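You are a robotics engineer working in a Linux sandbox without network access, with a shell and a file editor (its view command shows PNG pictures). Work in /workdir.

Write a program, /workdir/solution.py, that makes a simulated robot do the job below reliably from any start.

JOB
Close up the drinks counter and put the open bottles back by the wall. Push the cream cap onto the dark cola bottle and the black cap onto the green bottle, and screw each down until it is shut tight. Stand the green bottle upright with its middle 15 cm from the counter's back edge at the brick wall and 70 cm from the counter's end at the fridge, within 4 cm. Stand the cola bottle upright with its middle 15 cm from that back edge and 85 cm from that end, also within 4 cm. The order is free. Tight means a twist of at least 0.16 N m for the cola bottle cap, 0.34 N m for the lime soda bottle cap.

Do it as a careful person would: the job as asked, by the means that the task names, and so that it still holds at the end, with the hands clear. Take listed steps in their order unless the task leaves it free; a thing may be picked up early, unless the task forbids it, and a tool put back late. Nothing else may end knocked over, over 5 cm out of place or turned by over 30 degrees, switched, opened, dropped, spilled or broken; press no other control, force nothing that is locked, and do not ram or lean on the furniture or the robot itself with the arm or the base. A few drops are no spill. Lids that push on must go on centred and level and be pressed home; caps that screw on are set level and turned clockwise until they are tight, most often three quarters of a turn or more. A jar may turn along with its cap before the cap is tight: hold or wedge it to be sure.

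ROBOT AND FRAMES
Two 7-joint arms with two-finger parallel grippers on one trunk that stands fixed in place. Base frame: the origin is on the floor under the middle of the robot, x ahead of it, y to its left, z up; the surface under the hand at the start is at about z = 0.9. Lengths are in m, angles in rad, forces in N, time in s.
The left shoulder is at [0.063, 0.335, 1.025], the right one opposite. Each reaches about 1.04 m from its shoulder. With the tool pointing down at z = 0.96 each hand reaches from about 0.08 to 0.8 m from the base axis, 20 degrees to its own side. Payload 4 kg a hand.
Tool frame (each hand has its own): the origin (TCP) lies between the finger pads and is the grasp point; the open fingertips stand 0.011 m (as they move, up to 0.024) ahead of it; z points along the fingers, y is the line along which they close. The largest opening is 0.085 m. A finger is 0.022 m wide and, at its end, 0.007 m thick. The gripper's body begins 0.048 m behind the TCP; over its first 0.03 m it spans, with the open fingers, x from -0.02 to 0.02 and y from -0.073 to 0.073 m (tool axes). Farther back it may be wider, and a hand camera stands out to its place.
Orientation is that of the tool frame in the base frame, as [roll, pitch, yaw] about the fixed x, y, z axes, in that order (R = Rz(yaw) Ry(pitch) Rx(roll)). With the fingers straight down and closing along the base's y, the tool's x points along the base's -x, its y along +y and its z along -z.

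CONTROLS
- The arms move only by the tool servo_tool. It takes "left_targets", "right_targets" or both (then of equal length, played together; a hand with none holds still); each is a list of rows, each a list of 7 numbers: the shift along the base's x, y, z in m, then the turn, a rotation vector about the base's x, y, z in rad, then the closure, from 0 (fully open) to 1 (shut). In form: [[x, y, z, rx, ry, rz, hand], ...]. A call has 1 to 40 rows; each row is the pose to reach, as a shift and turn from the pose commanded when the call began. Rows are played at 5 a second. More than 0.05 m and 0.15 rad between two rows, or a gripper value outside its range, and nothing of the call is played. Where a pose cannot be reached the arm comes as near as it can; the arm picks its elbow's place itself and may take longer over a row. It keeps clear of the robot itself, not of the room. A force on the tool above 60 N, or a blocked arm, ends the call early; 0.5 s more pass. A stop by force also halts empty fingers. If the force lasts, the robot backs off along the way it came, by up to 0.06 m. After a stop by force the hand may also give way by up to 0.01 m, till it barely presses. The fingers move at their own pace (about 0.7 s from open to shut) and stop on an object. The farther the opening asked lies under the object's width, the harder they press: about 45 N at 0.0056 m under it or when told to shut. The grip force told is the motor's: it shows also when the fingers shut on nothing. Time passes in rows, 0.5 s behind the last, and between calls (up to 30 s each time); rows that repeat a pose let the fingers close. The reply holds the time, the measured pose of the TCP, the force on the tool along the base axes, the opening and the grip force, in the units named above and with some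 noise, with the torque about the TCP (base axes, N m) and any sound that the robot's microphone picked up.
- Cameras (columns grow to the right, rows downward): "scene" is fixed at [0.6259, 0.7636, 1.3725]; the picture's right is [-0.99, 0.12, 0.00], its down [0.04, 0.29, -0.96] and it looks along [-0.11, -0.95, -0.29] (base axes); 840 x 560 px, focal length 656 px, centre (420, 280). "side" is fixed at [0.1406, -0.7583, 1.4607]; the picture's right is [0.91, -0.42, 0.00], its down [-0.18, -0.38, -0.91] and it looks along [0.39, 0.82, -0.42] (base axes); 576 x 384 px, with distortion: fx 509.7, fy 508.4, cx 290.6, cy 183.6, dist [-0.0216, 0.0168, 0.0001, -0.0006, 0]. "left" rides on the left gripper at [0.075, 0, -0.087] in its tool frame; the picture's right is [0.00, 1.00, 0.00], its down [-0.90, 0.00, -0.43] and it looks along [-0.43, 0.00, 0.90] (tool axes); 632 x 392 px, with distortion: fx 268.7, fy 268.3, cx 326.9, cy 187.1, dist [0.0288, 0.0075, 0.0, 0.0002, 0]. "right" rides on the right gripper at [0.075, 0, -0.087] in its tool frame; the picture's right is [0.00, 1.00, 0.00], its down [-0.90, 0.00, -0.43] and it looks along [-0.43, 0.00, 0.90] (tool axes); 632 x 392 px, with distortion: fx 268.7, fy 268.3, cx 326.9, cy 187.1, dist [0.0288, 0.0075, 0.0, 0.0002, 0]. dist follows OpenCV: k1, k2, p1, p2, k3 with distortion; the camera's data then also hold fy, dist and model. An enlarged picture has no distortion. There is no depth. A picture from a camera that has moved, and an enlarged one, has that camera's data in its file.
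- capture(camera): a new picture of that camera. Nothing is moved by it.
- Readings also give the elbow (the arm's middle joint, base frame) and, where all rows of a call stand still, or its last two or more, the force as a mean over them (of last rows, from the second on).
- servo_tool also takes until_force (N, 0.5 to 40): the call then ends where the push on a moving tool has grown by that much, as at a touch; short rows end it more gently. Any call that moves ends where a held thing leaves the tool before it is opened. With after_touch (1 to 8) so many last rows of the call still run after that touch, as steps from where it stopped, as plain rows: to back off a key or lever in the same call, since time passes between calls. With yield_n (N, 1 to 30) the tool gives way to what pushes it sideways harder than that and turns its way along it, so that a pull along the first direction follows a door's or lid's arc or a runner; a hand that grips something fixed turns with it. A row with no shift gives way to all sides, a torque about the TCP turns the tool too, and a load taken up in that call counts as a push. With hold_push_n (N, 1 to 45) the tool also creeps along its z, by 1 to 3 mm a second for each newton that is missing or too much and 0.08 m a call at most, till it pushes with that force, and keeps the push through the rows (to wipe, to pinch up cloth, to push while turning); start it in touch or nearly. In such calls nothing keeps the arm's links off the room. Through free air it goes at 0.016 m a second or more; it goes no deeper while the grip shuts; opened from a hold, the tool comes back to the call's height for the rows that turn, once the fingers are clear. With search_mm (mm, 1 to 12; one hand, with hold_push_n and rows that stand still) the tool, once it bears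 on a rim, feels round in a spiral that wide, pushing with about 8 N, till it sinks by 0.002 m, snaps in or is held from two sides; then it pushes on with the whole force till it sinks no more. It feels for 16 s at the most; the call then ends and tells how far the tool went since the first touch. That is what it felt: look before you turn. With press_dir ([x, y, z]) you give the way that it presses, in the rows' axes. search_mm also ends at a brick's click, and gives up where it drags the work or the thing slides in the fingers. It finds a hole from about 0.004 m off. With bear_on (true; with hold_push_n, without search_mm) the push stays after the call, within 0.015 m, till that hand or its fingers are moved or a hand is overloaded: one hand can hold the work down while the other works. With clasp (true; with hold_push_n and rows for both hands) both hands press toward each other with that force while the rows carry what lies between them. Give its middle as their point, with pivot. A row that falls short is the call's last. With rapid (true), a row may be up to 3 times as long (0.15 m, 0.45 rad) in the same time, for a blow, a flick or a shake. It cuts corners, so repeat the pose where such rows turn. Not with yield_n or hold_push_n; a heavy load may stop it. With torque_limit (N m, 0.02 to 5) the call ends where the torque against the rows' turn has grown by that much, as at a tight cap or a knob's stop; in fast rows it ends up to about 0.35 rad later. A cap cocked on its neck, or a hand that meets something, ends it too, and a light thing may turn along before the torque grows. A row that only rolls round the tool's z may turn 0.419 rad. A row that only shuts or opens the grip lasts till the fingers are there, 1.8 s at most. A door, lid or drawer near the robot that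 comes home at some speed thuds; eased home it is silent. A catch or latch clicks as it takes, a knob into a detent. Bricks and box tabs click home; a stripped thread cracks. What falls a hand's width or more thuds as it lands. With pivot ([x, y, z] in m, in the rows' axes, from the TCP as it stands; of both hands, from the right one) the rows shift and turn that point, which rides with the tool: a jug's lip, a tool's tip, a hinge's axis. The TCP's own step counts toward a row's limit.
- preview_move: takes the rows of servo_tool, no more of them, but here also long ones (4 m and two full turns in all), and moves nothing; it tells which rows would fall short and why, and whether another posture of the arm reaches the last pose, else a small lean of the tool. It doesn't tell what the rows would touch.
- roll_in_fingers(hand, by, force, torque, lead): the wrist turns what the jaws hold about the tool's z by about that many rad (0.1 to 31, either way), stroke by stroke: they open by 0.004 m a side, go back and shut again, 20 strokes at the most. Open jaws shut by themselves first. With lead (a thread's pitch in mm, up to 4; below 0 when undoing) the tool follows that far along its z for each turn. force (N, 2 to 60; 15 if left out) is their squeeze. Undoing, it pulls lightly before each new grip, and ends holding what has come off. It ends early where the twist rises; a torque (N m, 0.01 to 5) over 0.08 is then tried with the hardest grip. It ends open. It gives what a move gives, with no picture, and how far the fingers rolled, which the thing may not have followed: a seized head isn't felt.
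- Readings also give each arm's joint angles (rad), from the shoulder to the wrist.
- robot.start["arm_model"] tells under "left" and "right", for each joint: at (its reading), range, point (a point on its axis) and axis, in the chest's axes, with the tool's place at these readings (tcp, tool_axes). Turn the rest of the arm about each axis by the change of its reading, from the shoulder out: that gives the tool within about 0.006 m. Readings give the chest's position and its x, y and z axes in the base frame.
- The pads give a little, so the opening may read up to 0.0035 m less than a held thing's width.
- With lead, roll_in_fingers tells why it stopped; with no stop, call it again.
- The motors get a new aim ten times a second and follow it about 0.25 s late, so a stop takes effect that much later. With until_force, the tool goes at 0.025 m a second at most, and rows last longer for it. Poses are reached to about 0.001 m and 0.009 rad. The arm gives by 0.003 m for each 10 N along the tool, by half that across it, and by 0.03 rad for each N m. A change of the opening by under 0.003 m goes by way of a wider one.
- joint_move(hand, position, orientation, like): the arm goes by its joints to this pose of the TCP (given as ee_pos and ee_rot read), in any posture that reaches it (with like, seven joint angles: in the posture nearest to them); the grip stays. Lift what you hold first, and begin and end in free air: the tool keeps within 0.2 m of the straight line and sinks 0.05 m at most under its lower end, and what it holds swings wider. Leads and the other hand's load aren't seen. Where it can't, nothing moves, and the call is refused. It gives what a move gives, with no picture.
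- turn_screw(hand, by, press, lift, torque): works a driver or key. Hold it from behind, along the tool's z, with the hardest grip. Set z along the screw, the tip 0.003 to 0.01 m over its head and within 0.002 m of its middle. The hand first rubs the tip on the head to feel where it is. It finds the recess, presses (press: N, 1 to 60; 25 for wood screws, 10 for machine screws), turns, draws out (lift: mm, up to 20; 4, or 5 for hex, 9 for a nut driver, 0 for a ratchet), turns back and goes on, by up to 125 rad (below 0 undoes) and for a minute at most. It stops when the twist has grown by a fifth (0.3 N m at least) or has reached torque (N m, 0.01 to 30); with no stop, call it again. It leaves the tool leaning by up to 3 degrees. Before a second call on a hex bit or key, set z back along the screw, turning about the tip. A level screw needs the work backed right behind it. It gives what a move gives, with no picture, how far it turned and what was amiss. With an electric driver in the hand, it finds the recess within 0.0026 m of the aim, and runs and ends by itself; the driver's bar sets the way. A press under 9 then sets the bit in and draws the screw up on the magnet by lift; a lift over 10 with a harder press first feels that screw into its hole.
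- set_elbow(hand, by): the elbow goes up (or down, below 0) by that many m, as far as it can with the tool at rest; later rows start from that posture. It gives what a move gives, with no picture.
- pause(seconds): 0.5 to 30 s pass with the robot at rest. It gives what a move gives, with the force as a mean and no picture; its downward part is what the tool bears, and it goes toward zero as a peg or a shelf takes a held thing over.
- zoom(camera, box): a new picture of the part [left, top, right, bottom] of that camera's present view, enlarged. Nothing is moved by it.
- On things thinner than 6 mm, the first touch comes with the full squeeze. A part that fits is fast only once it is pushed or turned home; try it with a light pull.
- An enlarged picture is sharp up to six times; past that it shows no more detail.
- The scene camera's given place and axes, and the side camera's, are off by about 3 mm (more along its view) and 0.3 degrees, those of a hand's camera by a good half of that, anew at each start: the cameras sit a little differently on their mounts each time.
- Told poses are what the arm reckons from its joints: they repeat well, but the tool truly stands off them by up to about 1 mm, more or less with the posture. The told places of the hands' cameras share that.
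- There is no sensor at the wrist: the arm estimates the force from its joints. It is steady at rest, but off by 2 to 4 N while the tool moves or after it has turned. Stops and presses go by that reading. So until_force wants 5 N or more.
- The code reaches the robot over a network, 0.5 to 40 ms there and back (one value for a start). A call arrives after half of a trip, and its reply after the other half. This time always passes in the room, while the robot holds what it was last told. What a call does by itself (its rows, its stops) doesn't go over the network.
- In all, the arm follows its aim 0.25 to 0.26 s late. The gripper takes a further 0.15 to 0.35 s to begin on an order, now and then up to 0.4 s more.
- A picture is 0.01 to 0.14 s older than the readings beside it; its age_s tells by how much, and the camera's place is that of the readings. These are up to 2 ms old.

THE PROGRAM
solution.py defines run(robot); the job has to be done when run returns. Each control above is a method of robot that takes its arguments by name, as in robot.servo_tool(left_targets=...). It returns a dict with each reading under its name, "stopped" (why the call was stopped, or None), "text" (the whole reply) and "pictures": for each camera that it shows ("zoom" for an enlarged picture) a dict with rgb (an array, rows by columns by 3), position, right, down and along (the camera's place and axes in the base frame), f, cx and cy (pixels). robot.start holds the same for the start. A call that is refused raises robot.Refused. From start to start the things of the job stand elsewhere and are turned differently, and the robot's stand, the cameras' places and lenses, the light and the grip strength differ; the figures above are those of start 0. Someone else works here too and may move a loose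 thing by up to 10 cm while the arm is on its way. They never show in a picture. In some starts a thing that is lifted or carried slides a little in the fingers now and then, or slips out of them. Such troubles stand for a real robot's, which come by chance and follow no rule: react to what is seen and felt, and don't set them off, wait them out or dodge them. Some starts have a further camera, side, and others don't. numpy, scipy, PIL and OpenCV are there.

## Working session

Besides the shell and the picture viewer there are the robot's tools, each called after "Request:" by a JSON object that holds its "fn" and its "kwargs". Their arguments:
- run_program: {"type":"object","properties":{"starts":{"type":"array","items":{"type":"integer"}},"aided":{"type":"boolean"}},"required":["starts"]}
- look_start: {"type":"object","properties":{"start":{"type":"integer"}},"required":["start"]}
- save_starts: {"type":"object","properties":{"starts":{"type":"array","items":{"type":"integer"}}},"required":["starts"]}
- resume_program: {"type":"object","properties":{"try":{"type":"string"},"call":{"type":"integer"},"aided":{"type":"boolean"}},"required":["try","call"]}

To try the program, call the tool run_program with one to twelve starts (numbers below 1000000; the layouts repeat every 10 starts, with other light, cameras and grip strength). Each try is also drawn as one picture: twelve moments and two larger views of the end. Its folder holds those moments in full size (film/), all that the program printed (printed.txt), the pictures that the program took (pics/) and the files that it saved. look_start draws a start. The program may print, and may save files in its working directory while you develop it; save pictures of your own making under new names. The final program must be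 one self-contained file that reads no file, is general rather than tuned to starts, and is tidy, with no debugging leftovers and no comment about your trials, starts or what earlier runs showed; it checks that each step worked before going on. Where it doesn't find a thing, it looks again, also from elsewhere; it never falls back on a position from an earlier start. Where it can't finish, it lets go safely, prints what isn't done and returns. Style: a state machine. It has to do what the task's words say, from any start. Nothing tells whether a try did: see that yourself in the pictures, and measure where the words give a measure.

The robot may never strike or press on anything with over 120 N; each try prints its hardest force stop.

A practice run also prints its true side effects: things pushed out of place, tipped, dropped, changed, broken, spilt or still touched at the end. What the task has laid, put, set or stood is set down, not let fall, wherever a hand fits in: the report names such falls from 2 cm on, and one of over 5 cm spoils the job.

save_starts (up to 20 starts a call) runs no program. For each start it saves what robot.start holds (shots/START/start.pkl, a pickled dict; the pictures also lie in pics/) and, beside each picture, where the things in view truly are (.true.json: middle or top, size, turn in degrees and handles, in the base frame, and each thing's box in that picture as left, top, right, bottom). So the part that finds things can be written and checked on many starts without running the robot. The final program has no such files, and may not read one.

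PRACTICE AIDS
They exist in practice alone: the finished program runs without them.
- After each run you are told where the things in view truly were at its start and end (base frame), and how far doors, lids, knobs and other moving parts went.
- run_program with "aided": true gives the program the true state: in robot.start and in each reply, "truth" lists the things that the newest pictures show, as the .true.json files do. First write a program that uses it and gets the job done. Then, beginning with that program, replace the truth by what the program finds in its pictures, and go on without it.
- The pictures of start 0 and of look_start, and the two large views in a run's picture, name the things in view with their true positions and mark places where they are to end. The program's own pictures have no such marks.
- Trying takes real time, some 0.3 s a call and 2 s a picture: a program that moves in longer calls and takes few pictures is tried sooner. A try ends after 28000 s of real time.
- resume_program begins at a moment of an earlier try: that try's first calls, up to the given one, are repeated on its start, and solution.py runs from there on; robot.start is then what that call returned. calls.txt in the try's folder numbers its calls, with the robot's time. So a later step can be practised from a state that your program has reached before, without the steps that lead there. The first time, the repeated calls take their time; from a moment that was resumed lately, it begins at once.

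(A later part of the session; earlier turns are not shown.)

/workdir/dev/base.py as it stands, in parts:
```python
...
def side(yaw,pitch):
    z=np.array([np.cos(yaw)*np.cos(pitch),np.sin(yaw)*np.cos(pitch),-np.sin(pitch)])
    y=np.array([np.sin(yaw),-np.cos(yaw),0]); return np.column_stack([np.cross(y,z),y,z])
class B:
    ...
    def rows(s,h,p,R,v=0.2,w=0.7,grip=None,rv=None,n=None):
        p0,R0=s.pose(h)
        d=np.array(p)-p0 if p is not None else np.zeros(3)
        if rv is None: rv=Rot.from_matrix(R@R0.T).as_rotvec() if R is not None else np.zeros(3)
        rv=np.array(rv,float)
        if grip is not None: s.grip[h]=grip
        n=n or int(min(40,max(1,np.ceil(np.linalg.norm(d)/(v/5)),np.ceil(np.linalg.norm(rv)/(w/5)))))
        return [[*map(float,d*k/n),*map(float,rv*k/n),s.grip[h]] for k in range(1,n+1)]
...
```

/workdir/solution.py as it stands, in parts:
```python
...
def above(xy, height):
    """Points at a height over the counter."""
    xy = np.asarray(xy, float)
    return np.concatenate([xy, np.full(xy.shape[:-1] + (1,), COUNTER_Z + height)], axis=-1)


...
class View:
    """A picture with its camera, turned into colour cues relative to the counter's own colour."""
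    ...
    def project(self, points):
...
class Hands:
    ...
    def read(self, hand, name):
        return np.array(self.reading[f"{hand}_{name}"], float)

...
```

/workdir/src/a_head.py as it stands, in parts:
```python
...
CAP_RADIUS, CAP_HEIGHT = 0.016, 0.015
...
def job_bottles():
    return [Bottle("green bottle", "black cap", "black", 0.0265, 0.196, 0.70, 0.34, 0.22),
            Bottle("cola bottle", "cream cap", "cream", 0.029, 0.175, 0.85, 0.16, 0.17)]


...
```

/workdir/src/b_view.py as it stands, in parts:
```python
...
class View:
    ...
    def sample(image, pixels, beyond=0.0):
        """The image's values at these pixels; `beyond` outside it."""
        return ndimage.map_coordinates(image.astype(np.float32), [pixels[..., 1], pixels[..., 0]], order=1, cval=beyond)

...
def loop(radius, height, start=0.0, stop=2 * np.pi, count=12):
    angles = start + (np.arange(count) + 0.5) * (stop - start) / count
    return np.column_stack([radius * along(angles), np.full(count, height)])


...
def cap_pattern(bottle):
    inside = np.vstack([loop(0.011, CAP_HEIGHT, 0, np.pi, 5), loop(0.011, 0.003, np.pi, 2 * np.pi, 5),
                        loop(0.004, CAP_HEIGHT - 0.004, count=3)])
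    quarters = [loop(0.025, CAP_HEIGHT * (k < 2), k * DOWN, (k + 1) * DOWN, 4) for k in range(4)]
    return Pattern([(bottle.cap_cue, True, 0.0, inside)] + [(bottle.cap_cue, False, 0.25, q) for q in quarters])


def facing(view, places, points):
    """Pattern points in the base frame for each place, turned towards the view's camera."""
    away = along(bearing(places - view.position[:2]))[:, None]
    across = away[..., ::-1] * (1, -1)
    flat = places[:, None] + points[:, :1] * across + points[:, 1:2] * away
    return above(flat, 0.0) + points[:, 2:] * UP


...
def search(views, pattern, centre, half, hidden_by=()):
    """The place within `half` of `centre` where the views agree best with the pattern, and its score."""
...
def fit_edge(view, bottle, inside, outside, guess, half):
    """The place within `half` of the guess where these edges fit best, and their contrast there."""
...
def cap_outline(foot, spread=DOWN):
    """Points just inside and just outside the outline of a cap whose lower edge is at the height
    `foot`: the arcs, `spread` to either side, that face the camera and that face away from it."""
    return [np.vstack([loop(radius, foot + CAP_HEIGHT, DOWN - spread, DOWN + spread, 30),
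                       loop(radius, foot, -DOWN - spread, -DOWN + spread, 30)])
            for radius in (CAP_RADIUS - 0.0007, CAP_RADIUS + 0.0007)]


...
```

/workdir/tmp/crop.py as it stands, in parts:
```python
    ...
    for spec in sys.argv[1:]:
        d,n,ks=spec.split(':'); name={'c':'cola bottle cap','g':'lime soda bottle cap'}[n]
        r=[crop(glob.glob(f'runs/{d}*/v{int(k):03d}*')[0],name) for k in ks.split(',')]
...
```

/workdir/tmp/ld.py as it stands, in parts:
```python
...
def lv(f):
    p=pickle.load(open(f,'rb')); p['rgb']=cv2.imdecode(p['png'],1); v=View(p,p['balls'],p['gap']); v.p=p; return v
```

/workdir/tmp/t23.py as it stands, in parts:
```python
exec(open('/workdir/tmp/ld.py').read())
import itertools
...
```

View /workdir/runs/041_start39/film.png

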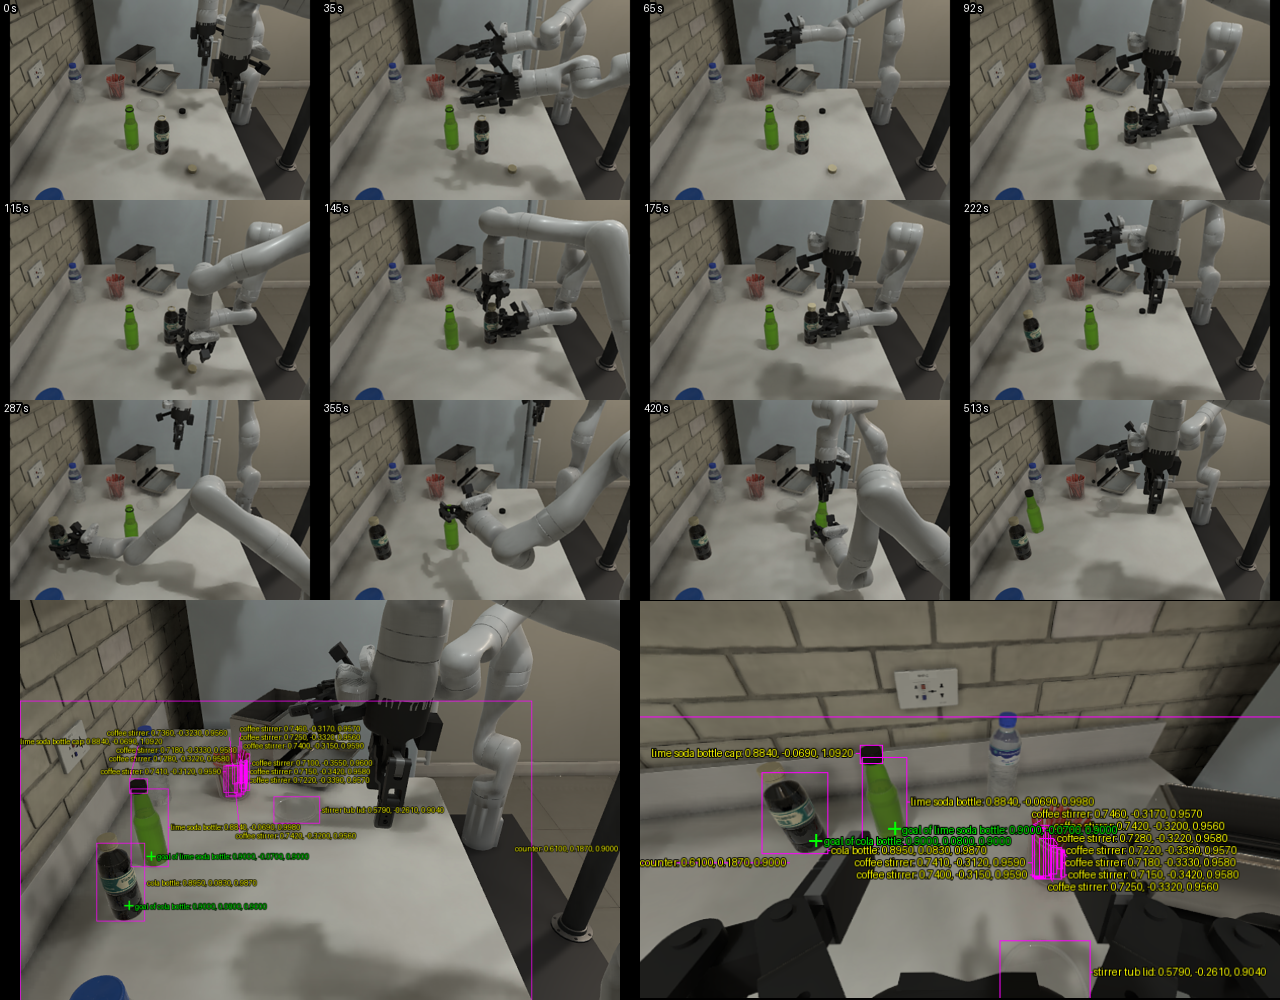

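```bash
cd /workdir; cp solution.py tmp/solution_041.py; rm -rf src_041; cp -r src src_041; cat > tmp/ends.py <<'E'
import sys, glob, cv2, numpy as np
out, dirs = sys.argv[1], sys.argv[2:]
tiles=[]
for d in dirs:
    im=cv2.imread(sorted(glob.glob(d+'/film/*.png'))[-1]); h,w=im.shape[:2]
    t=cv2.resize(im,(480,int(480*h/w)),interpolation=cv2.INTER_AREA)[:320]
    t=np.pad(t,((0,320-t.shape[0]),(0,0),(0,0)))
    cv2.putText(t,d.split('_')[-1],(5,20),0,0.6,(0,255,255),2); tiles.append(t)
while len(tiles)%4: tiles.append(np.zeros_like(tiles[0]))
cv2.imwrite(out,np.vstack([np.hstack(tiles[i:i+4]) for i in range(0,len(tiles),4)]))
E
python3 tmp/ends.py tmp/ends_041.png runs/041_*; cat tmp/cp.sh; bash tmp/cp.sh runs/040_start20 "lime soda" | cut -c1-200 | head -70
```

```text
grep -E "T $2 bottle cap|# (INJECT|fallen|cap grasp|option)|PRINT|grip_cap/grip|release_cap/grip" $1/log.txt | sed 's/ F\[.*gap/ gap/; s/ el .*//; s/T .* cap//; s/^ *//; s/ yaw \S*//; s/ t=\S*//' | cut -c1-110 | awk '/^\[/{p=$0;next}{if(p)print p; p=""; print}' | tr '\n' ';' | sed 's/# fallen/\n fallen/g; s/PRINT/\nPRINT/g' ; echo
[0.41, -0.27, 0.907] tilt 0;# option green bottle left 0.7518;# option green bottle right inf;# option cola bottle left 3.5422;# option cola bottle right 2.1838;# INJECT cap [-0.02    0.0802];# cap gr
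 fallen black cap [ 0.2969 -0.2273] [ 0.  0. -1.] ERRmm [-4.1 -0.3];# cap grasp 2.16 -0.175 0.0296;130 tip_cap/grip_cap/grip R [0.3074, -0.228, 0.9266] gap 0.0312 39.3N;[0.366, -0.28, 0.907] tilt 180;
PRINT tip_cap: the right hand was stopped: stopped in row 24 (right hand): the held thing left the tool; the c;# option green bottle left 0.5957;# option green bottle right 3.447;# option cola bottle 
 fallen black cap [ 0.3623 -0.278 ] [ 0.  0. -1.] ERRmm [-3.7  2. ];# cap grasp 2.16 2.3785 0.0332;PRIN;# option green bottle left 0.6348;# option green bottle right 3.4453;# option cola bottle left 3
 fallen black cap [ 0.3618 -0.2796] [ 0.  0. -1.] ERRmm [-4.2  0.4];# cap grasp 2.16 2.3773 0.0504;PRIN;# option green bottle left 0.6388;# option green bottle right 3.4542;# option cola bottle left 3
 fallen black cap [ 0.3618 -0.2798] [ 0.  0. -1.] ERRmm [-4.2  0.2];# cap grasp 2.16 2.3768 0.0626;310 tip_cap/grip_cap/grip R [0.3606, -0.2755, 0.9268] gap 0.0317 38.7N;[0.483, -0.237, 0.916] tilt 90
 fallen black cap [ 0.4776 -0.2361] [ 0.8645 -0.5027  0.    ] ERRmm [-5.4  0.9];# cap grasp 1.5708 -0.5267 0.0502;328 tip_cap/grip_cap/grip R [0.4812, -0.2367, 0.9278] gap 0.0319 39.0N;[0.64, -0.183, 
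 fallen black cap [ 0.6306 -0.1774] [ 0.  0. -1.] ERRmm [-3.4  0.6];# cap grasp 2.16 1.6676 0.02;340 tip_cap/grip_cap/grip R [0.6337, -0.171, 0.9266] gap 0.0312 38.6N;[0.649, -0.171, 0.916] tilt 91;34
 fallen black cap [ 0.6468 -0.1728] [-0.8359 -0.5489  0.    ] ERRmm [-4.2  0.2];# cap grasp 1.5708 -2.5605 0.02;
 fallen black cap [ 0.6471 -0.1749] [-0.9342 -0.3568  0.    ] ERRmm [-3.9 -1.9];# cap grasp 1.5708 -2.7768 0.0;# cap grasp 1.5708 0.3648 0.02;363 tip_cap/grip_cap/grip R [0.6495, -0.173, 0.9276] gap 0
 fallen black cap [ 0.6499 -0.1708] [ 0.  0. -1.] ERRmm [-3.1  0.2];# cap grasp 2.16 2.0698 0.02;375 tip_cap/grip_cap/grip R [0.6508, -0.1653, 0.9265] gap 0.0312 38.6N;[0.617, -0.171, 0.907] tilt 180;
PRINT tip_cap: the right hand was stopped: stopped in row 17 (right hand): the held thing left the tool; the c;# option green bottle left 2.5309;# option green bottle right 3.9102;# option cola bottle
PRINT take_bottle: the cola bottle is no longer where it was;# option green bottle left 2.5318;# option green bottle right 3.9159;# option cola bottle left 3.4463;# option cola bottle right 2.9319;# c
 fallen cream cap [ 0.2802 -0.0534] [ 0.  0. -1.] ERRmm [-2.8 -1.4];# cap grasp 2.16 -0.8904 0.056;535 tip_cap/grip_cap/grip R [0.2871, -0.057, 0.9267] gap 0.0312 39.0N;538 tip_cap/release_cap/grip R 
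 fallen cream cap [ 0.3485 -0.1073] [-0.7397  0.673   0.    ] ERRmm [-3.5 -1.3];# cap grasp 1.5708 2.4034 0.0414;
 fallen cream cap [ 0.3488 -0.1046] [ 0.7886 -0.6149  0.    ] ERRmm [-3.2  1.4];# cap grasp 1.5708 -0.6623 0.0404;557 tip_cap/grip_cap/grip R [0.3514, -0.1056, 0.9271] gap 0.0317 39.3N;560 tip_cap/rel
 fallen cream cap [ 0.3496 -0.1552] [0. 0. 1.] ERRmm [-4.4 -0.2];571 fetch_cap/fetch_cap/grip_cap/grip R [0.352, -0.1537, 0.9249] gap 0.0317 38.4N;580 set_cap/release_cap/grip R [0.3387, 0.0872, 1.091
 fallen black cap [ 0.614  -0.1708] [ 0.  0. -1.] ERRmm [-3.   0.2];# cap grasp 2.16 1.6867 0.02;704 tip_cap/grip_cap/grip R [0.6166, -0.1637, 0.9265] gap 0.0312 38.9N;[0.635, -0.163, 0.916] tilt 90;7
 fallen black cap [ 0.6324 -0.1658] [0.8356 0.5494 0.    ] ERRmm [-3.6  0.2];# cap grasp 1.5708 0.5816 0.02;720 tip_cap/grip_cap/grip R [0.6353, -0.1663, 0.9277] gap 0.0323 38.7N;[0.645, -0.161, 0.917
 fallen black cap [ 0.6343 -0.1616] [ 0.  0. -1.] ERRmm [-4.7  0.4];# cap grasp 2.16 2.0919 0.02;732 tip_cap/grip_cap/grip R [0.6337, -0.1555, 0.9263] gap 0.0312 38.3N;[0.654, -0.154, 0.916] tilt 89;7
 fallen black cap [ 0.6483 -0.1506] [-0.8288 -0.5595  0.    ] ERRmm [-3.7  0.4];# cap grasp 1.5708 -2.5478 0.0166;749 tip_cap/grip_cap/grip R [0.6518, -0.1511, 0.9276] gap 0.0319 38.8N;[0.659, -0.147,
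 fallen black cap [ 0.6511 -0.1453] [ 0.  0. -1.] ERRmm [-3.9 -0.3];# cap grasp 2.16 2.1093 0.02;762 tip_cap/grip_cap/grip R [0.6511, -0.1395, 0.9263] gap 0.0312 38.5N;[0.671, -0.137, 0.916] tilt 90;7
 fallen black cap [ 0.6651 -0.1336] [-0.809  -0.5879  0.    ] ERRmm [-3.9  0.4];PRIN does not come to lie on its open end;PRIN is not tight on the green bottle.;
PRINT Not done: the green bottle was not seen standing at its place by the wall.;
```

View /workdir/tmp/ends_041.png

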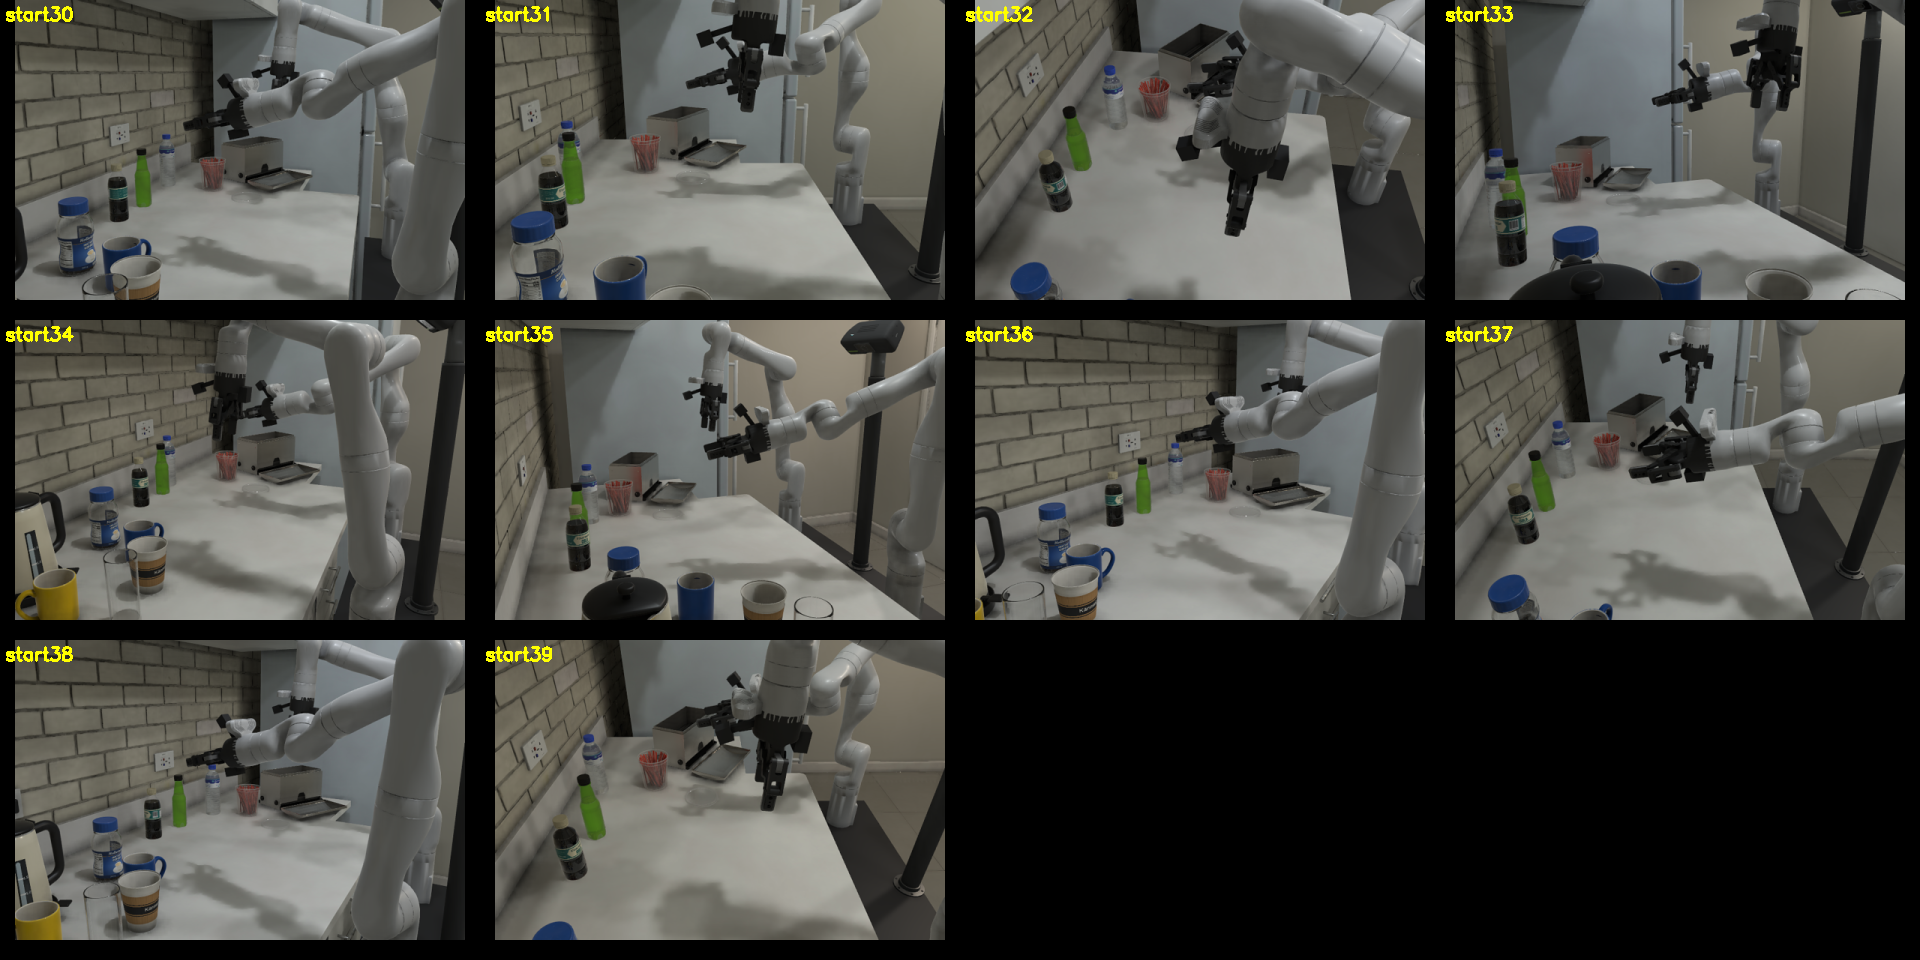

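```bash
cd /workdir; cat tmp/ld.py; cat > tmp/fs.py <<'E'
import sys,re,glob,pickle,cv2,numpy as np
sys.path.insert(0,'/workdir')
import solution as S
tiles=[];rows=[]
for d in sorted(glob.glob('runs/0[34]*')):
    try: L=open(d+'/log.txt').read().split('\n')
    except: continue
    v=None
    for l in L:
        m=re.match(r'\s+view (\d+)',l)
        if m: v=int(m[1])
        m=re.match(r'\s+# fallen (\w+) cap \[(.*?)\] \[(.*?)\]',l)
        if m:
            top=np.array(m[3].split(),float); xy=np.array(m[2].split(),float)
            if abs(top[2])<0.5:
                f=glob.glob(f'{d}/v{v:03d}_*.pkl')[0]; rows.append((f,m[1],xy,top))
pickle.dump(rows,open('tmp/side.pkl','wb'))
print(len(rows),sum(r[1]=='black' for r in rows))
for i,(f,c,xy,top) in enumerate(rows):
    if c!='black': continue
    p=pickle.load(open(f,'rb')); p['rgb']=cv2.imdecode(p['png'],1); V=S.View(p,p['balls'],p['gap'])
    u=V.project(S.above(xy,0.016)); 
    t=cv2.getRectSubPix(p['rgb'],(110,110),(float(u[0]),float(u[1])))[...,::-1]
    t=np.uint8(255*(cv2.resize(t,(200,200))/255.)**0.55).copy()
    sees='top' if top@(V.position-S.above(xy,0.016))>0 else 'open'
    cv2.putText(t,f"{i} {f.split('/')[1][:3]}s{f.split('/')[1][-2:]} {sees}",(2,14),0,0.5,(0,0,255),1); tiles.append(t)
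while len(tiles)%8: tiles.append(np.zeros_like(tiles[0]))
cv2.imwrite('tmp/side_black.png',np.vstack([np.hstack(tiles[i:i+8]) for i in range(0,len(tiles),8)]))
E
python3 tmp/fs.py
```

```text
import pickle,glob,json,sys,time,os
src=''.join(open(f).read() for f in sorted(glob.glob('/workdir/src/[a-y]_*.py')))
exec(compile(src,'sol','exec'))
np.set_printoptions(precision=4,suppress=True,linewidth=200)
def survey(d):
    st=pickle.load(open(d+'/start.pkl','rb'))
    ps=[st['pictures']['left'],st['pictures']['right']]+[pickle.load(open(f,'rb')) for f in sorted(glob.glob(d+'/p0*.pkl'))]
    return st,ps,[View(p,(),0.085) for p in ps],{o['name']:o for o in st['truth']}
NAMES={'green bottle':'lime soda bottle','cola bottle':'cola bottle'}
def note(*a): pass
def lv(f):
    p=pickle.load(open(f,'rb')); p['rgb']=cv2.imdecode(p['png'],1); v=View(p,p['balls'],p['gap']); v.p=p; return v
19 8
```

View /workdir/tmp/side_black.png

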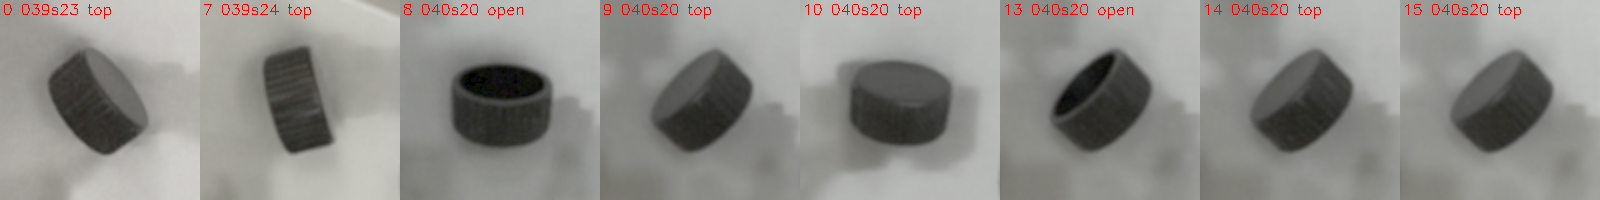

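```bash
cd /workdir; awk '/^32[4-9] |^33[0-3] /{p=1} /^334 /{p=0} p' runs/040_start20/log.txt | sed 's/ el .*//; s/ M\[[^]]*\]//' | cut -c1-170; echo ...; awk '/^71[7-9] |^72[0-5] /{p=1} /^726 /{p=0} p' runs/040_start20/log.txt | sed 's/ el .*//; s/ M\[[^]]*\]//' | cut -c1-170
```

```text
324 t=None fetch_cap/fetch_cap/look
      view 95
      # fallen black cap [ 0.4776 -0.2361] [ 0.8645 -0.5027  0.    ] ERRmm [-5.4  0.9]
      # cap fit black cap [ 0.4813 -0.2366] 0.7953 ERRmm [-1.7  0.4]
      # cap grasp 1.5708 -0.5267 0.0502
      # roomy 0.0168 [ 0.6313 -0.1866  0.935   0.4545  0.6   ]
325 t=691.2 tip_cap/glide/_follow R [0.482, -0.2375, 1.1503] F[2.9, 0.5, -2.1] gap 0.0563 0.2N
326 t=693.7 tip_cap/glide/_follow R [0.4818, -0.2368, 0.9593] F[2.5, 0.3, -1.3] gap 0.0563 0.1N
327 t=695.4 tip_cap/glide/_follow R [0.4813, -0.2367, 0.9277] F[2.4, 0.2, -1.0] gap 0.0563 0.1N
328 t=697.0 tip_cap/grip_cap/grip R [0.4812, -0.2367, 0.9278] F[1.2, -0.2, -1.4] gap 0.0319 39.0N
      T lime soda bottle cap [0.483, -0.238, 0.917] yaw 64.0 tilt 90
329 t=705.0 tip_cap/glide/_follow R [0.631, -0.186, 0.9348] F[1.9, -1.3, -1.2] gap 0.0319 38.7N
      T lime soda bottle cap [0.64, -0.182, 0.93] yaw 142.0 tilt 35
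330 t=709.2 tip_cap/feel_down R [0.6314, -0.1868, 0.9225] F[-0.3, 1.0, 0.3] gap 0.0319 38.5N
      STOP stopped in row 17 (right hand): the force on the tool changed by as much as was asked; the commanded pose now lies on the row's line, as far along as the tool 
      T lime soda bottle cap [0.64, -0.183, 0.918] yaw 142.0 tilt 34
331 t=710.7 tip_cap/release_cap/grip R [0.6314, -0.1868, 0.9226] F[0.5, 1.0, 0.2] gap 0.0568 0.1N
      T lime soda bottle cap [0.634, -0.178, 0.907] yaw 144.0 tilt 0
332 t=715.4 tip_cap/glide/_follow R [0.5811, -0.1995, 1.1504] F[-0.4, 1.1, -3.6] gap 0.0568 0.1N
      # cap grasp 1.5708 2.8545 0.02
333 t=720.2 fetch_cap/fetch_cap/glide/_follow R [0.581, -0.2001, 1.1492] F[-1.4, 1.9, -0.9] gap 0.0568 0.1N
...
717 t=None fetch_cap/fetch_cap/look
      view 195
      # fallen black cap [ 0.6324 -0.1658] [0.8356 0.5494 0.    ] ERRmm [-3.6  0.2]
      # cap fit black cap [ 0.636 -0.166] 0.7763 ERRmm [-0. -0.]
      # cap grasp 1.5708 0.5816 0.02
      # roomy 0.02 [ 0.636 -0.166  0.935  0.486  0.6  ]
718 t=1571.8 tip_cap/glide/_follow R [0.6363, -0.1655, 0.9599] F[-0.3, 1.0, 0.1] gap 0.0561 0.1N
719 t=1573.5 tip_cap/glide/_follow R [0.6353, -0.1662, 0.9278] F[-1.6, -0.1, 1.5] gap 0.0561 0.0N
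720 t=1575.0 tip_cap/grip_cap/grip R [0.6353, -0.1663, 0.9277] F[-0.3, -0.2, 0.7] gap 0.0323 38.7N
      T lime soda bottle cap [0.636, -0.166, 0.917] yaw 118.0 tilt 90
721 t=1581.7 tip_cap/glide/_follow R [0.6361, -0.166, 0.9344] F[-0.8, 1.0, 1.1] gap 0.0319 38.9N
      T lime soda bottle cap [0.644, -0.162, 0.928] yaw 145.0 tilt 35
722 t=1586.0 tip_cap/feel_down R [0.6362, -0.1654, 0.9227] F[1.4, -2.1, 0.1] gap 0.0319 38.9N
      STOP stopped in row 17 (right hand): the force on the tool changed by as much as was asked; the commanded pose now lies on the row's line, as far along as the tool 
      T lime soda bottle cap [0.645, -0.161, 0.917] yaw 145.0 tilt 34
723 t=1587.3 tip_cap/release_cap/grip R [0.6362, -0.1654, 0.9228] F[1.4, -1.2, -0.2] gap 0.0563 0.0N
      T lime soda bottle cap [0.639, -0.162, 0.907] yaw 152.0 tilt 0
724 t=1592.0 tip_cap/glide/_follow R [0.5773, -0.1835, 1.1498] F[1.6, -1.0, -3.1] gap 0.0563 0.1N
      # cap grasp 1.5708 2.886 0.02
725 t=1596.7 fetch_cap/fetch_cap/glide/_follow R [0.5761, -0.184, 1.1499] F[0.8, -1.5, -2.3] gap 0.0563 0.0N
```

```bash
cd /workdir; cat > tmp/fs2.py <<'E'
import re
exec(open('/workdir/tmp/ld.py').read())
tiles=[];rows=[]
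for d in sorted(glob.glob('runs/0[34]*')):
    try: L=open(d+'/log.txt').read().split('\n')
    except: continue
    v=None
    for l in L:
        m=re.match(r'\s+view (\d+)',l)
        if m: v=int(m[1])
        m=re.match(r'\s+# fallen (\w+) cap \[(.*?)\] \[(.*?)\]',l)
        if m:
            top=np.array(m[3].split(),float); xy=np.array(m[2].split(),float)
            if abs(top[2])>0.5:
                f=glob.glob(f'{d}/v{v:03d}_*.pkl')[0]; rows.append((f,m[1],xy,top))
print(len(rows))
for i,(f,c,xy,top) in enumerate(rows):
    V=lv(f); p=V.p
    tr=p['truth']['lime soda bottle cap' if c=='black' else 'cola bottle cap']
    wrong=(tr.get('tilt',0)>90)!=(top[2]<0)
    if c!='black' and not wrong: continue
    u=V.project(above(xy,0.01)); 
    t=cv2.getRectSubPix(p['rgb'],(110,110),(float(u[0]),float(u[1])))[...,::-1]
    t=np.uint8(255*(cv2.resize(t,(200,200))/255.)**0.55).copy()
    cv2.putText(t,f"{f.split('/')[1][:3]}s{f.split('/')[1][-2:]} {f.split('/')[2][:4]} {top[2]:.0f} T{tr.get('tilt')}",(2,14),0,0.45,(0,0,255) if wrong else (0,90,0),1); tiles.append(t)
while len(tiles)%8: tiles.append(np.zeros_like(tiles[0]))
cv2.imwrite('tmp/flat_black.png',np.vstack([np.hstack(tiles[i:i+8]) for i in range(0,len(tiles),8)]))
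E
python3 tmp/fs2.py
```

```text
43
```

View /workdir/tmp/flat_black.png

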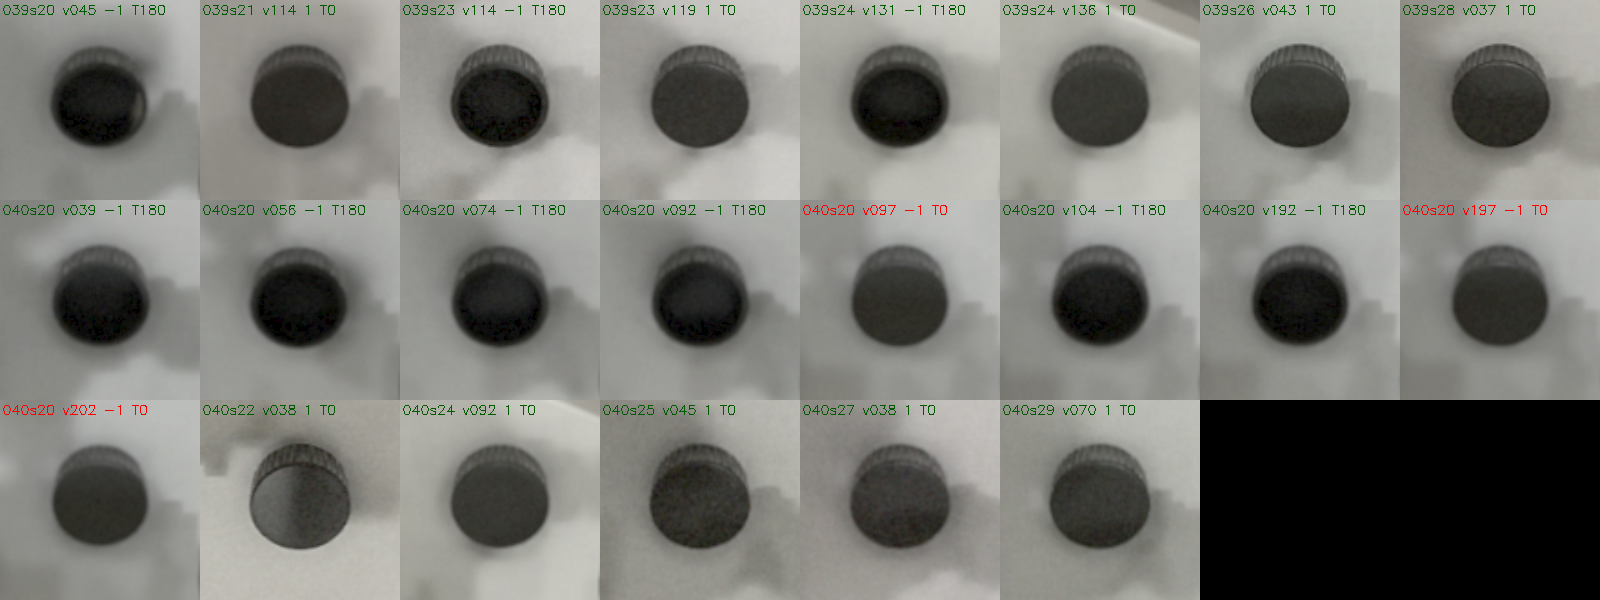

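```bash
cd /workdir; cat > tmp/fs3.py <<'E'
import re
exec(open('/workdir/tmp/ld.py').read())
rows=[]
for d in sorted(glob.glob('runs/0[234]*')):
    try: L=open(d+'/log.txt').read().split('\n')
    except: continue
    v=None;seen=set()
    for l in L:
        m=re.match(r'\s+view (\d+)',l)
        if m: v=int(m[1])
        m=re.match(r'\s+# (fallen|cap fit) (\w+) cap \[(.*?)\]',l)
        if m and v not in seen:
            seen.add(v); fs=glob.glob(f'{d}/v{v:03d}_*.pkl')
            if fs: rows.append((fs[0],m[2],np.array(m[3].split(),float),m[1]))
out=[];done=set()
B={b.cap_cue:b for b in job_bottles()}
for f,c,xy,kind in rows:
    p=pickle.load(open(f,'rb'))
    if abs(p['position'][2]-(0.9625+0.087))>0.008: continue
    tr=p['truth'].get('lime soda bottle cap' if c=='black' else 'cola bottle cap')
    if not tr: continue
    key=(f.split('/')[1][4:],c)
    if kind=='cap fit':
        if key in done: continue
        done.add(key)
    t=tr.get('tilt',0)
    if 20<t<160: continue
    V=lv(f); b=B[c]
    xy,_=search([V],cap_pattern(b),xy,0.03); xy=fit_edge(V,b,*cap_outline(0.0),xy,0.012)[0]
    prof=[np.median(V.sample(V.cues['light'],V.project(facing(V,xy[None],loop(r,CAP_HEIGHT,count=60))))) for r in (0.003,0.007,0.0105,0.0138)]
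    out.append((c,t>90,f,np.array(prof)))
pickle.dump(out,open('tmp/flat.pkl','wb'))
for c in ('black','cream'):
    for o in (False,True):
        P=np.array([r[3] for r in out if r[0]==c and r[1]==o]); print(c,o,len(P))
        print('  inner',np.sort(P[:,2]).round(3)); print('  ratio',np.sort(P[:,2]/P[:,3]).round(2))
E
python3 tmp/fs3.py
```

```text
black False 23
  inner [0.061 0.067 0.069 0.072 0.074 0.074 0.075 0.076 0.077 0.078 0.082 0.09  0.09  0.092 0.094 0.097 0.102 0.105 0.109 0.11  0.116 0.137 0.147]
  ratio [0.62 0.65 0.65 0.68 0.85 0.92 0.92 0.92 0.94 0.95 0.95 0.95 0.95 0.96 0.98 0.98 0.99 1.04 1.04 1.07 1.08 1.1  1.13]
black True 9
  inner [0.01  0.012 0.014 0.014 0.014 0.015 0.017 0.017 0.022]
  ratio [0.11 0.17 0.18 0.18 0.19 0.21 0.21 0.21 0.25]
cream False 21
  inner [0.523 0.524 0.553 0.599 0.609 0.61  0.62  0.622 0.626 0.632 0.638 0.666 0.748 0.75  0.753 0.754 0.76  0.764 0.765 0.768 0.775]
  ratio [0.98 0.99 0.99 0.99 1.   1.   1.   1.   1.   1.   1.   1.01 1.01 1.01 1.01 1.01 1.01 1.01 1.02 1.03 1.05]
cream True 10
  inner [0.226 0.234 0.237 0.242 0.248 0.256 0.261 0.314 0.36  0.363]
  ratio [0.42 0.42 0.43 0.43 0.44 0.44 0.46 0.53 0.53 0.55]
```

```bash
cd /workdir; grep -E "T cola bottle|# (INJECT|fallen|cap grasp|option|survey cream|way)|PRINT" runs/040_start25/log.txt | sed 's/^ *//' | cut -c1-130 | tail -48
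```

```text
T cola bottle [0.576, -0.004, 1.001] yaw 35.0 tilt 0
T cola bottle [0.476, 0.055, 1.002] yaw 96.0 tilt 1
T cola bottle [0.476, 0.055, 0.988] yaw 96.0 tilt 1
T cola bottle [0.476, 0.056, 0.987] yaw 96.0 tilt 0
T cola bottle [0.476, 0.057, 0.988] yaw 95.0 tilt 0
# cap grasp 1.5708 1.3414 0.0878
# cap grasp 1.5708 1.2273 0.0074
T cola bottle [0.476, 0.056, 0.988] yaw 95.0 tilt 0
# cap grasp 1.5708 1.1486 0.0
PRINT fetch_cap: there is no room for the hand at the cream cap
T cola bottle [0.476, 0.057, 0.988] yaw 95.0 tilt 0
T cola bottle cap [0.056, 0.13, 0.748] yaw -138.0 tilt 180
T cola bottle cap [0.056, 0.13, 0.747] yaw -138.0 tilt 180
T cola bottle [0.476, 0.057, 0.987] yaw 95.0 tilt 0
# survey cream cap [0.5211 0.4868] 0.3217 ERRmm [465.1 356.8]
# option cola bottle left 3.1507
# option cola bottle right 3.1597
T cola bottle [0.474, 0.056, 0.987] yaw 94.0 tilt 0
T cola bottle [0.474, 0.056, 0.988] yaw 94.0 tilt 0
T cola bottle [0.474, 0.056, 0.987] yaw 94.0 tilt 0
# way [ 0.4742  0.0542 -1.35  ] [ 0.5742 -0.0058 -1.2   ] 6
T cola bottle [0.473, 0.056, 1.004] yaw 94.0 tilt 0
T cola bottle [0.573, -0.005, 1.003] yaw 103.0 tilt 1
T cola bottle [0.573, -0.005, 0.988] yaw 103.0 tilt 1
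T cola bottle [0.574, -0.005, 0.987] yaw 103.0 tilt 0
# survey cream cap [0.5212 0.4866] 0.3219 ERRmm [465.2 356.6]
# option cola bottle left inf
# option cola bottle right inf
PRINT plan: no safe way to a bottle was found
# survey cream cap [0.1522 0.0582] 0.4094 ERRmm [ 96.2 -71.8]
# option cola bottle left 0.9524
# option cola bottle right 0.8047
T cola bottle [0.574, -0.003, 0.987] yaw 105.0 tilt 0
# way [ 0.5731 -0.0004  0.15  ] [0.4731 0.0596 1.2   ] 8
T cola bottle [0.573, -0.002, 1.003] yaw 105.0 tilt 0
T cola bottle [0.474, 0.056, 1.003] yaw 172.0 tilt 0
T cola bottle [0.474, 0.057, 0.988] yaw 172.0 tilt 0
T cola bottle [0.473, 0.058, 0.987] yaw 172.0 tilt 0
T cola bottle [0.473, 0.058, 0.988] yaw 172.0 tilt 0
# cap grasp 1.5708 1.3412 0.087
T cola bottle cap [0.056, 0.13, 0.748] yaw -138.0 tilt 180
# cap grasp 1.5708 1.2272 0.0069
T cola bottle cap [0.056, 0.13, 0.747] yaw -138.0 tilt 180
# cap grasp 1.5708 1.1554 0.0
PRINT fetch_cap: there is no room for the hand at the cream cap
T cola bottle [0.473, 0.058, 0.987] yaw 172.0 tilt 0
PRINT Not done: the cream cap is not tight on the cola bottle.
PRINT Not done: the cola bottle was not seen standing at its place by the wall.
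```

View /workdir/runs/040_start25/film.png

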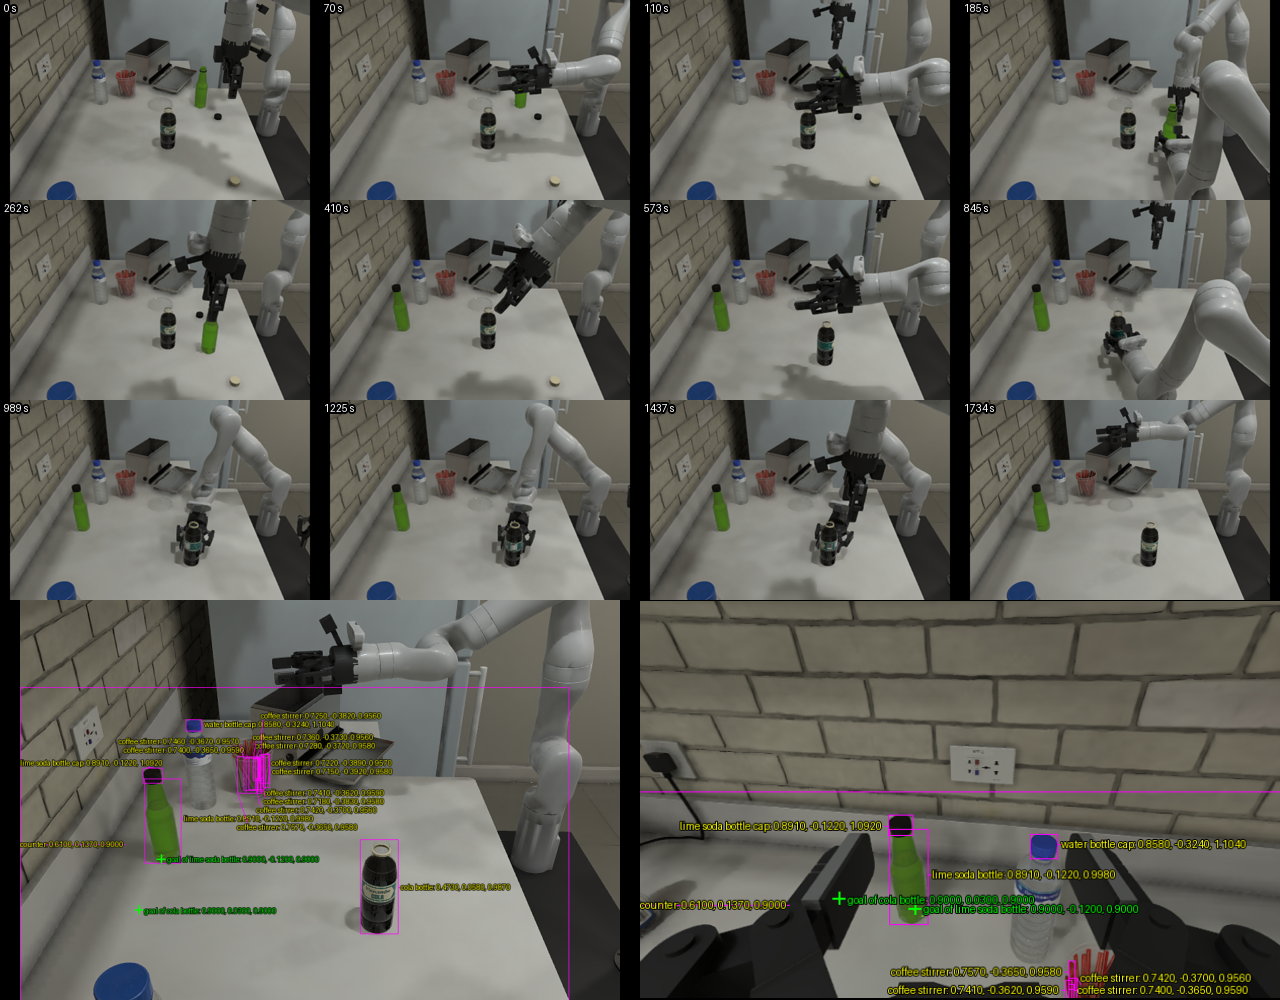

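```bash
cd /workdir; cat tmp/ed.py; cat tmp/rp.py; cat tmp/t20.py; ls tmp/*.py | tr '\n' ' '; grep -l "uniform" tmp/*.py
```

```text
def sub(f,a,b):
    s=open(f).read(); assert s.count(a)==1,(f,a,s.count(a)); open(f,'w').write(s.replace(a,b))
def cut(f,a,b,new):
    s=open(f).read(); assert s.count(a)==1,(a,s.count(a)); i=s.index(a); j=s.index(b,i+1) if b else len(s); open(f,'w').write(s[:i]+new+s[j:])
A,B,C,D,P,J=['/workdir/src/'+n+'.py' for n in 'a_head b_view c_counter d_arms e_plan f_job'.split()]
# replay planner: rp.py DIR first_view [green_done]
exec(open('tmp/t7.py').read().split("if __name__")[0])
def job_from(d, first, tight=()):
    job=Job.__new__(Job); job.bottles=job_bottles()
    v=[lv(glob.glob(f'{d}/v{k:03d}_*')[0]) for k in range(1,8)]
    job.wall=find_wall(v[2],v[5]); job.end=find_end([v[2],v[4],v[5],v[6]],job.wall)
    views=[lv(glob.glob(f'{d}/v{k:03d}_*')[0]) for k in range(first,first+6)]
    for k in tight: job.bottles[k].tight=True
    print(job.find_things(views))
    known=np.vstack([job.bottle_balls(0.012)]+[np.append(above(xy,0.007),0.03) for xy in job.loose_caps()])
    front=find_front(views,job.wall)
    job.counter=Counter(job.wall,job.end,front,find_clutter(views,known,job.wall,front),find_clear_lids(views,known))
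    for b in job.bottles: b.goal=job.counter.place(b.from_end)
    return job
exec(open('tmp/rp.py').read())
job=job_from('runs/031_start20',25,(0,)); C,bs=job.counter,job.bottles; b=bs[1]; print(C.front)
ims=[]
for h in HANDS:
    R=Routes(A[h],C,bs,b,job.loose_caps()); c,w=R.to_work_spot(R.doors(b.xy),A[OTHER[h]]); print(h,c,None if w is None else (w[0],w[-1]))
    if w is None: continue
    R2=Routes(A[h],C,bs,b,[]); r=R2.to_goal(R2.at(w[-1])); print(r[0])
    ims.append(draw(C,bs,b,h,[w]+([r[1]] if r[1] is not None else [])))
    costs,_=R.spread(R.doors(b.xy)); on=R.spread(R.doors(b.goal))[0]; xy=R.spots[:,:2]; capper=A[OTHER[h]]
    ease=capper.ease(pose_at(xy,OVER_BOTTLES+0.01,bearing(xy-capper.shoulder[:2]),DOWN))
    space=np.min([C.bare_around(xy)-0.035,R._room(R.spots,STANDOFF)-0.005]+[norm(xy-o.xy)-0.1 for o in R.others],axis=0)
    own=A[h].ease(np.array([holding(R.spots,STANDOFF),hovering(A[h],R.spots)])).min(axis=0)
    hold=A[h].balls(holding(R.spots),2*b.radius); off=norm(hold[...,:2]-b.cap_xy).min(axis=1)-0.1; cr=(xy[:,1]-b.cap_xy[1])*np.sign(capper.shoulder[1])
    T=np.column_stack([costs,np.minimum(on,4),crowding(space,.05),.5*crowding(ease,1.),.3*crowding(own,.5),crowding(off,.06),1.5*ramp(cr,0,.3)]); tot=T.sum(1); tot[(ease<=0)|(space<=0)|(own<=0)|(off<0)]=np.inf
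    for lo in np.arange(0.2,0.6,0.05):
        m=np.where((xy[:,0]>lo)&(xy[:,0]<=lo+.05),tot,np.inf); i=m.argmin(); print(round(lo,2),R.spots[i],T[i].round(2),m[i].round(2), cap_grasp(capper,C,R.others+[replace(b,xy=xy[i])],b.cap_xy,hold[i])[1].round(3))
cv2.imwrite('tmp/a.png',np.hstack(ims))
tmp/crop.py tmp/ed.py tmp/ends.py tmp/fs.py tmp/fs2.py tmp/fs3.py tmp/hb.py tmp/hm.py tmp/l3.py tmp/ld.py tmp/le.py tmp/le2.py tmp/le3.py tmp/mont.py tmp/mv.py tmp/pm.py tmp/pr.py tmp/pr2.py tmp/rp.py tmp/scr.py tmp/solution_041.py tmp/t1.py tmp/t10.py tmp/t11.py tmp/t12.py tmp/t13.py tmp/t14.py tmp/t15.py tmp/t16.py tmp/t17.py tmp/t2.py tmp/t20.py tmp/t21.py tmp/t22.py tmp/t23.py tmp/t3.py tmp/t4.py tmp/t5.py tmp/t6.py tmp/t7.py tmp/t8.py tmp/t9.py tmp/solution_041.py
tmp/t4.py
```

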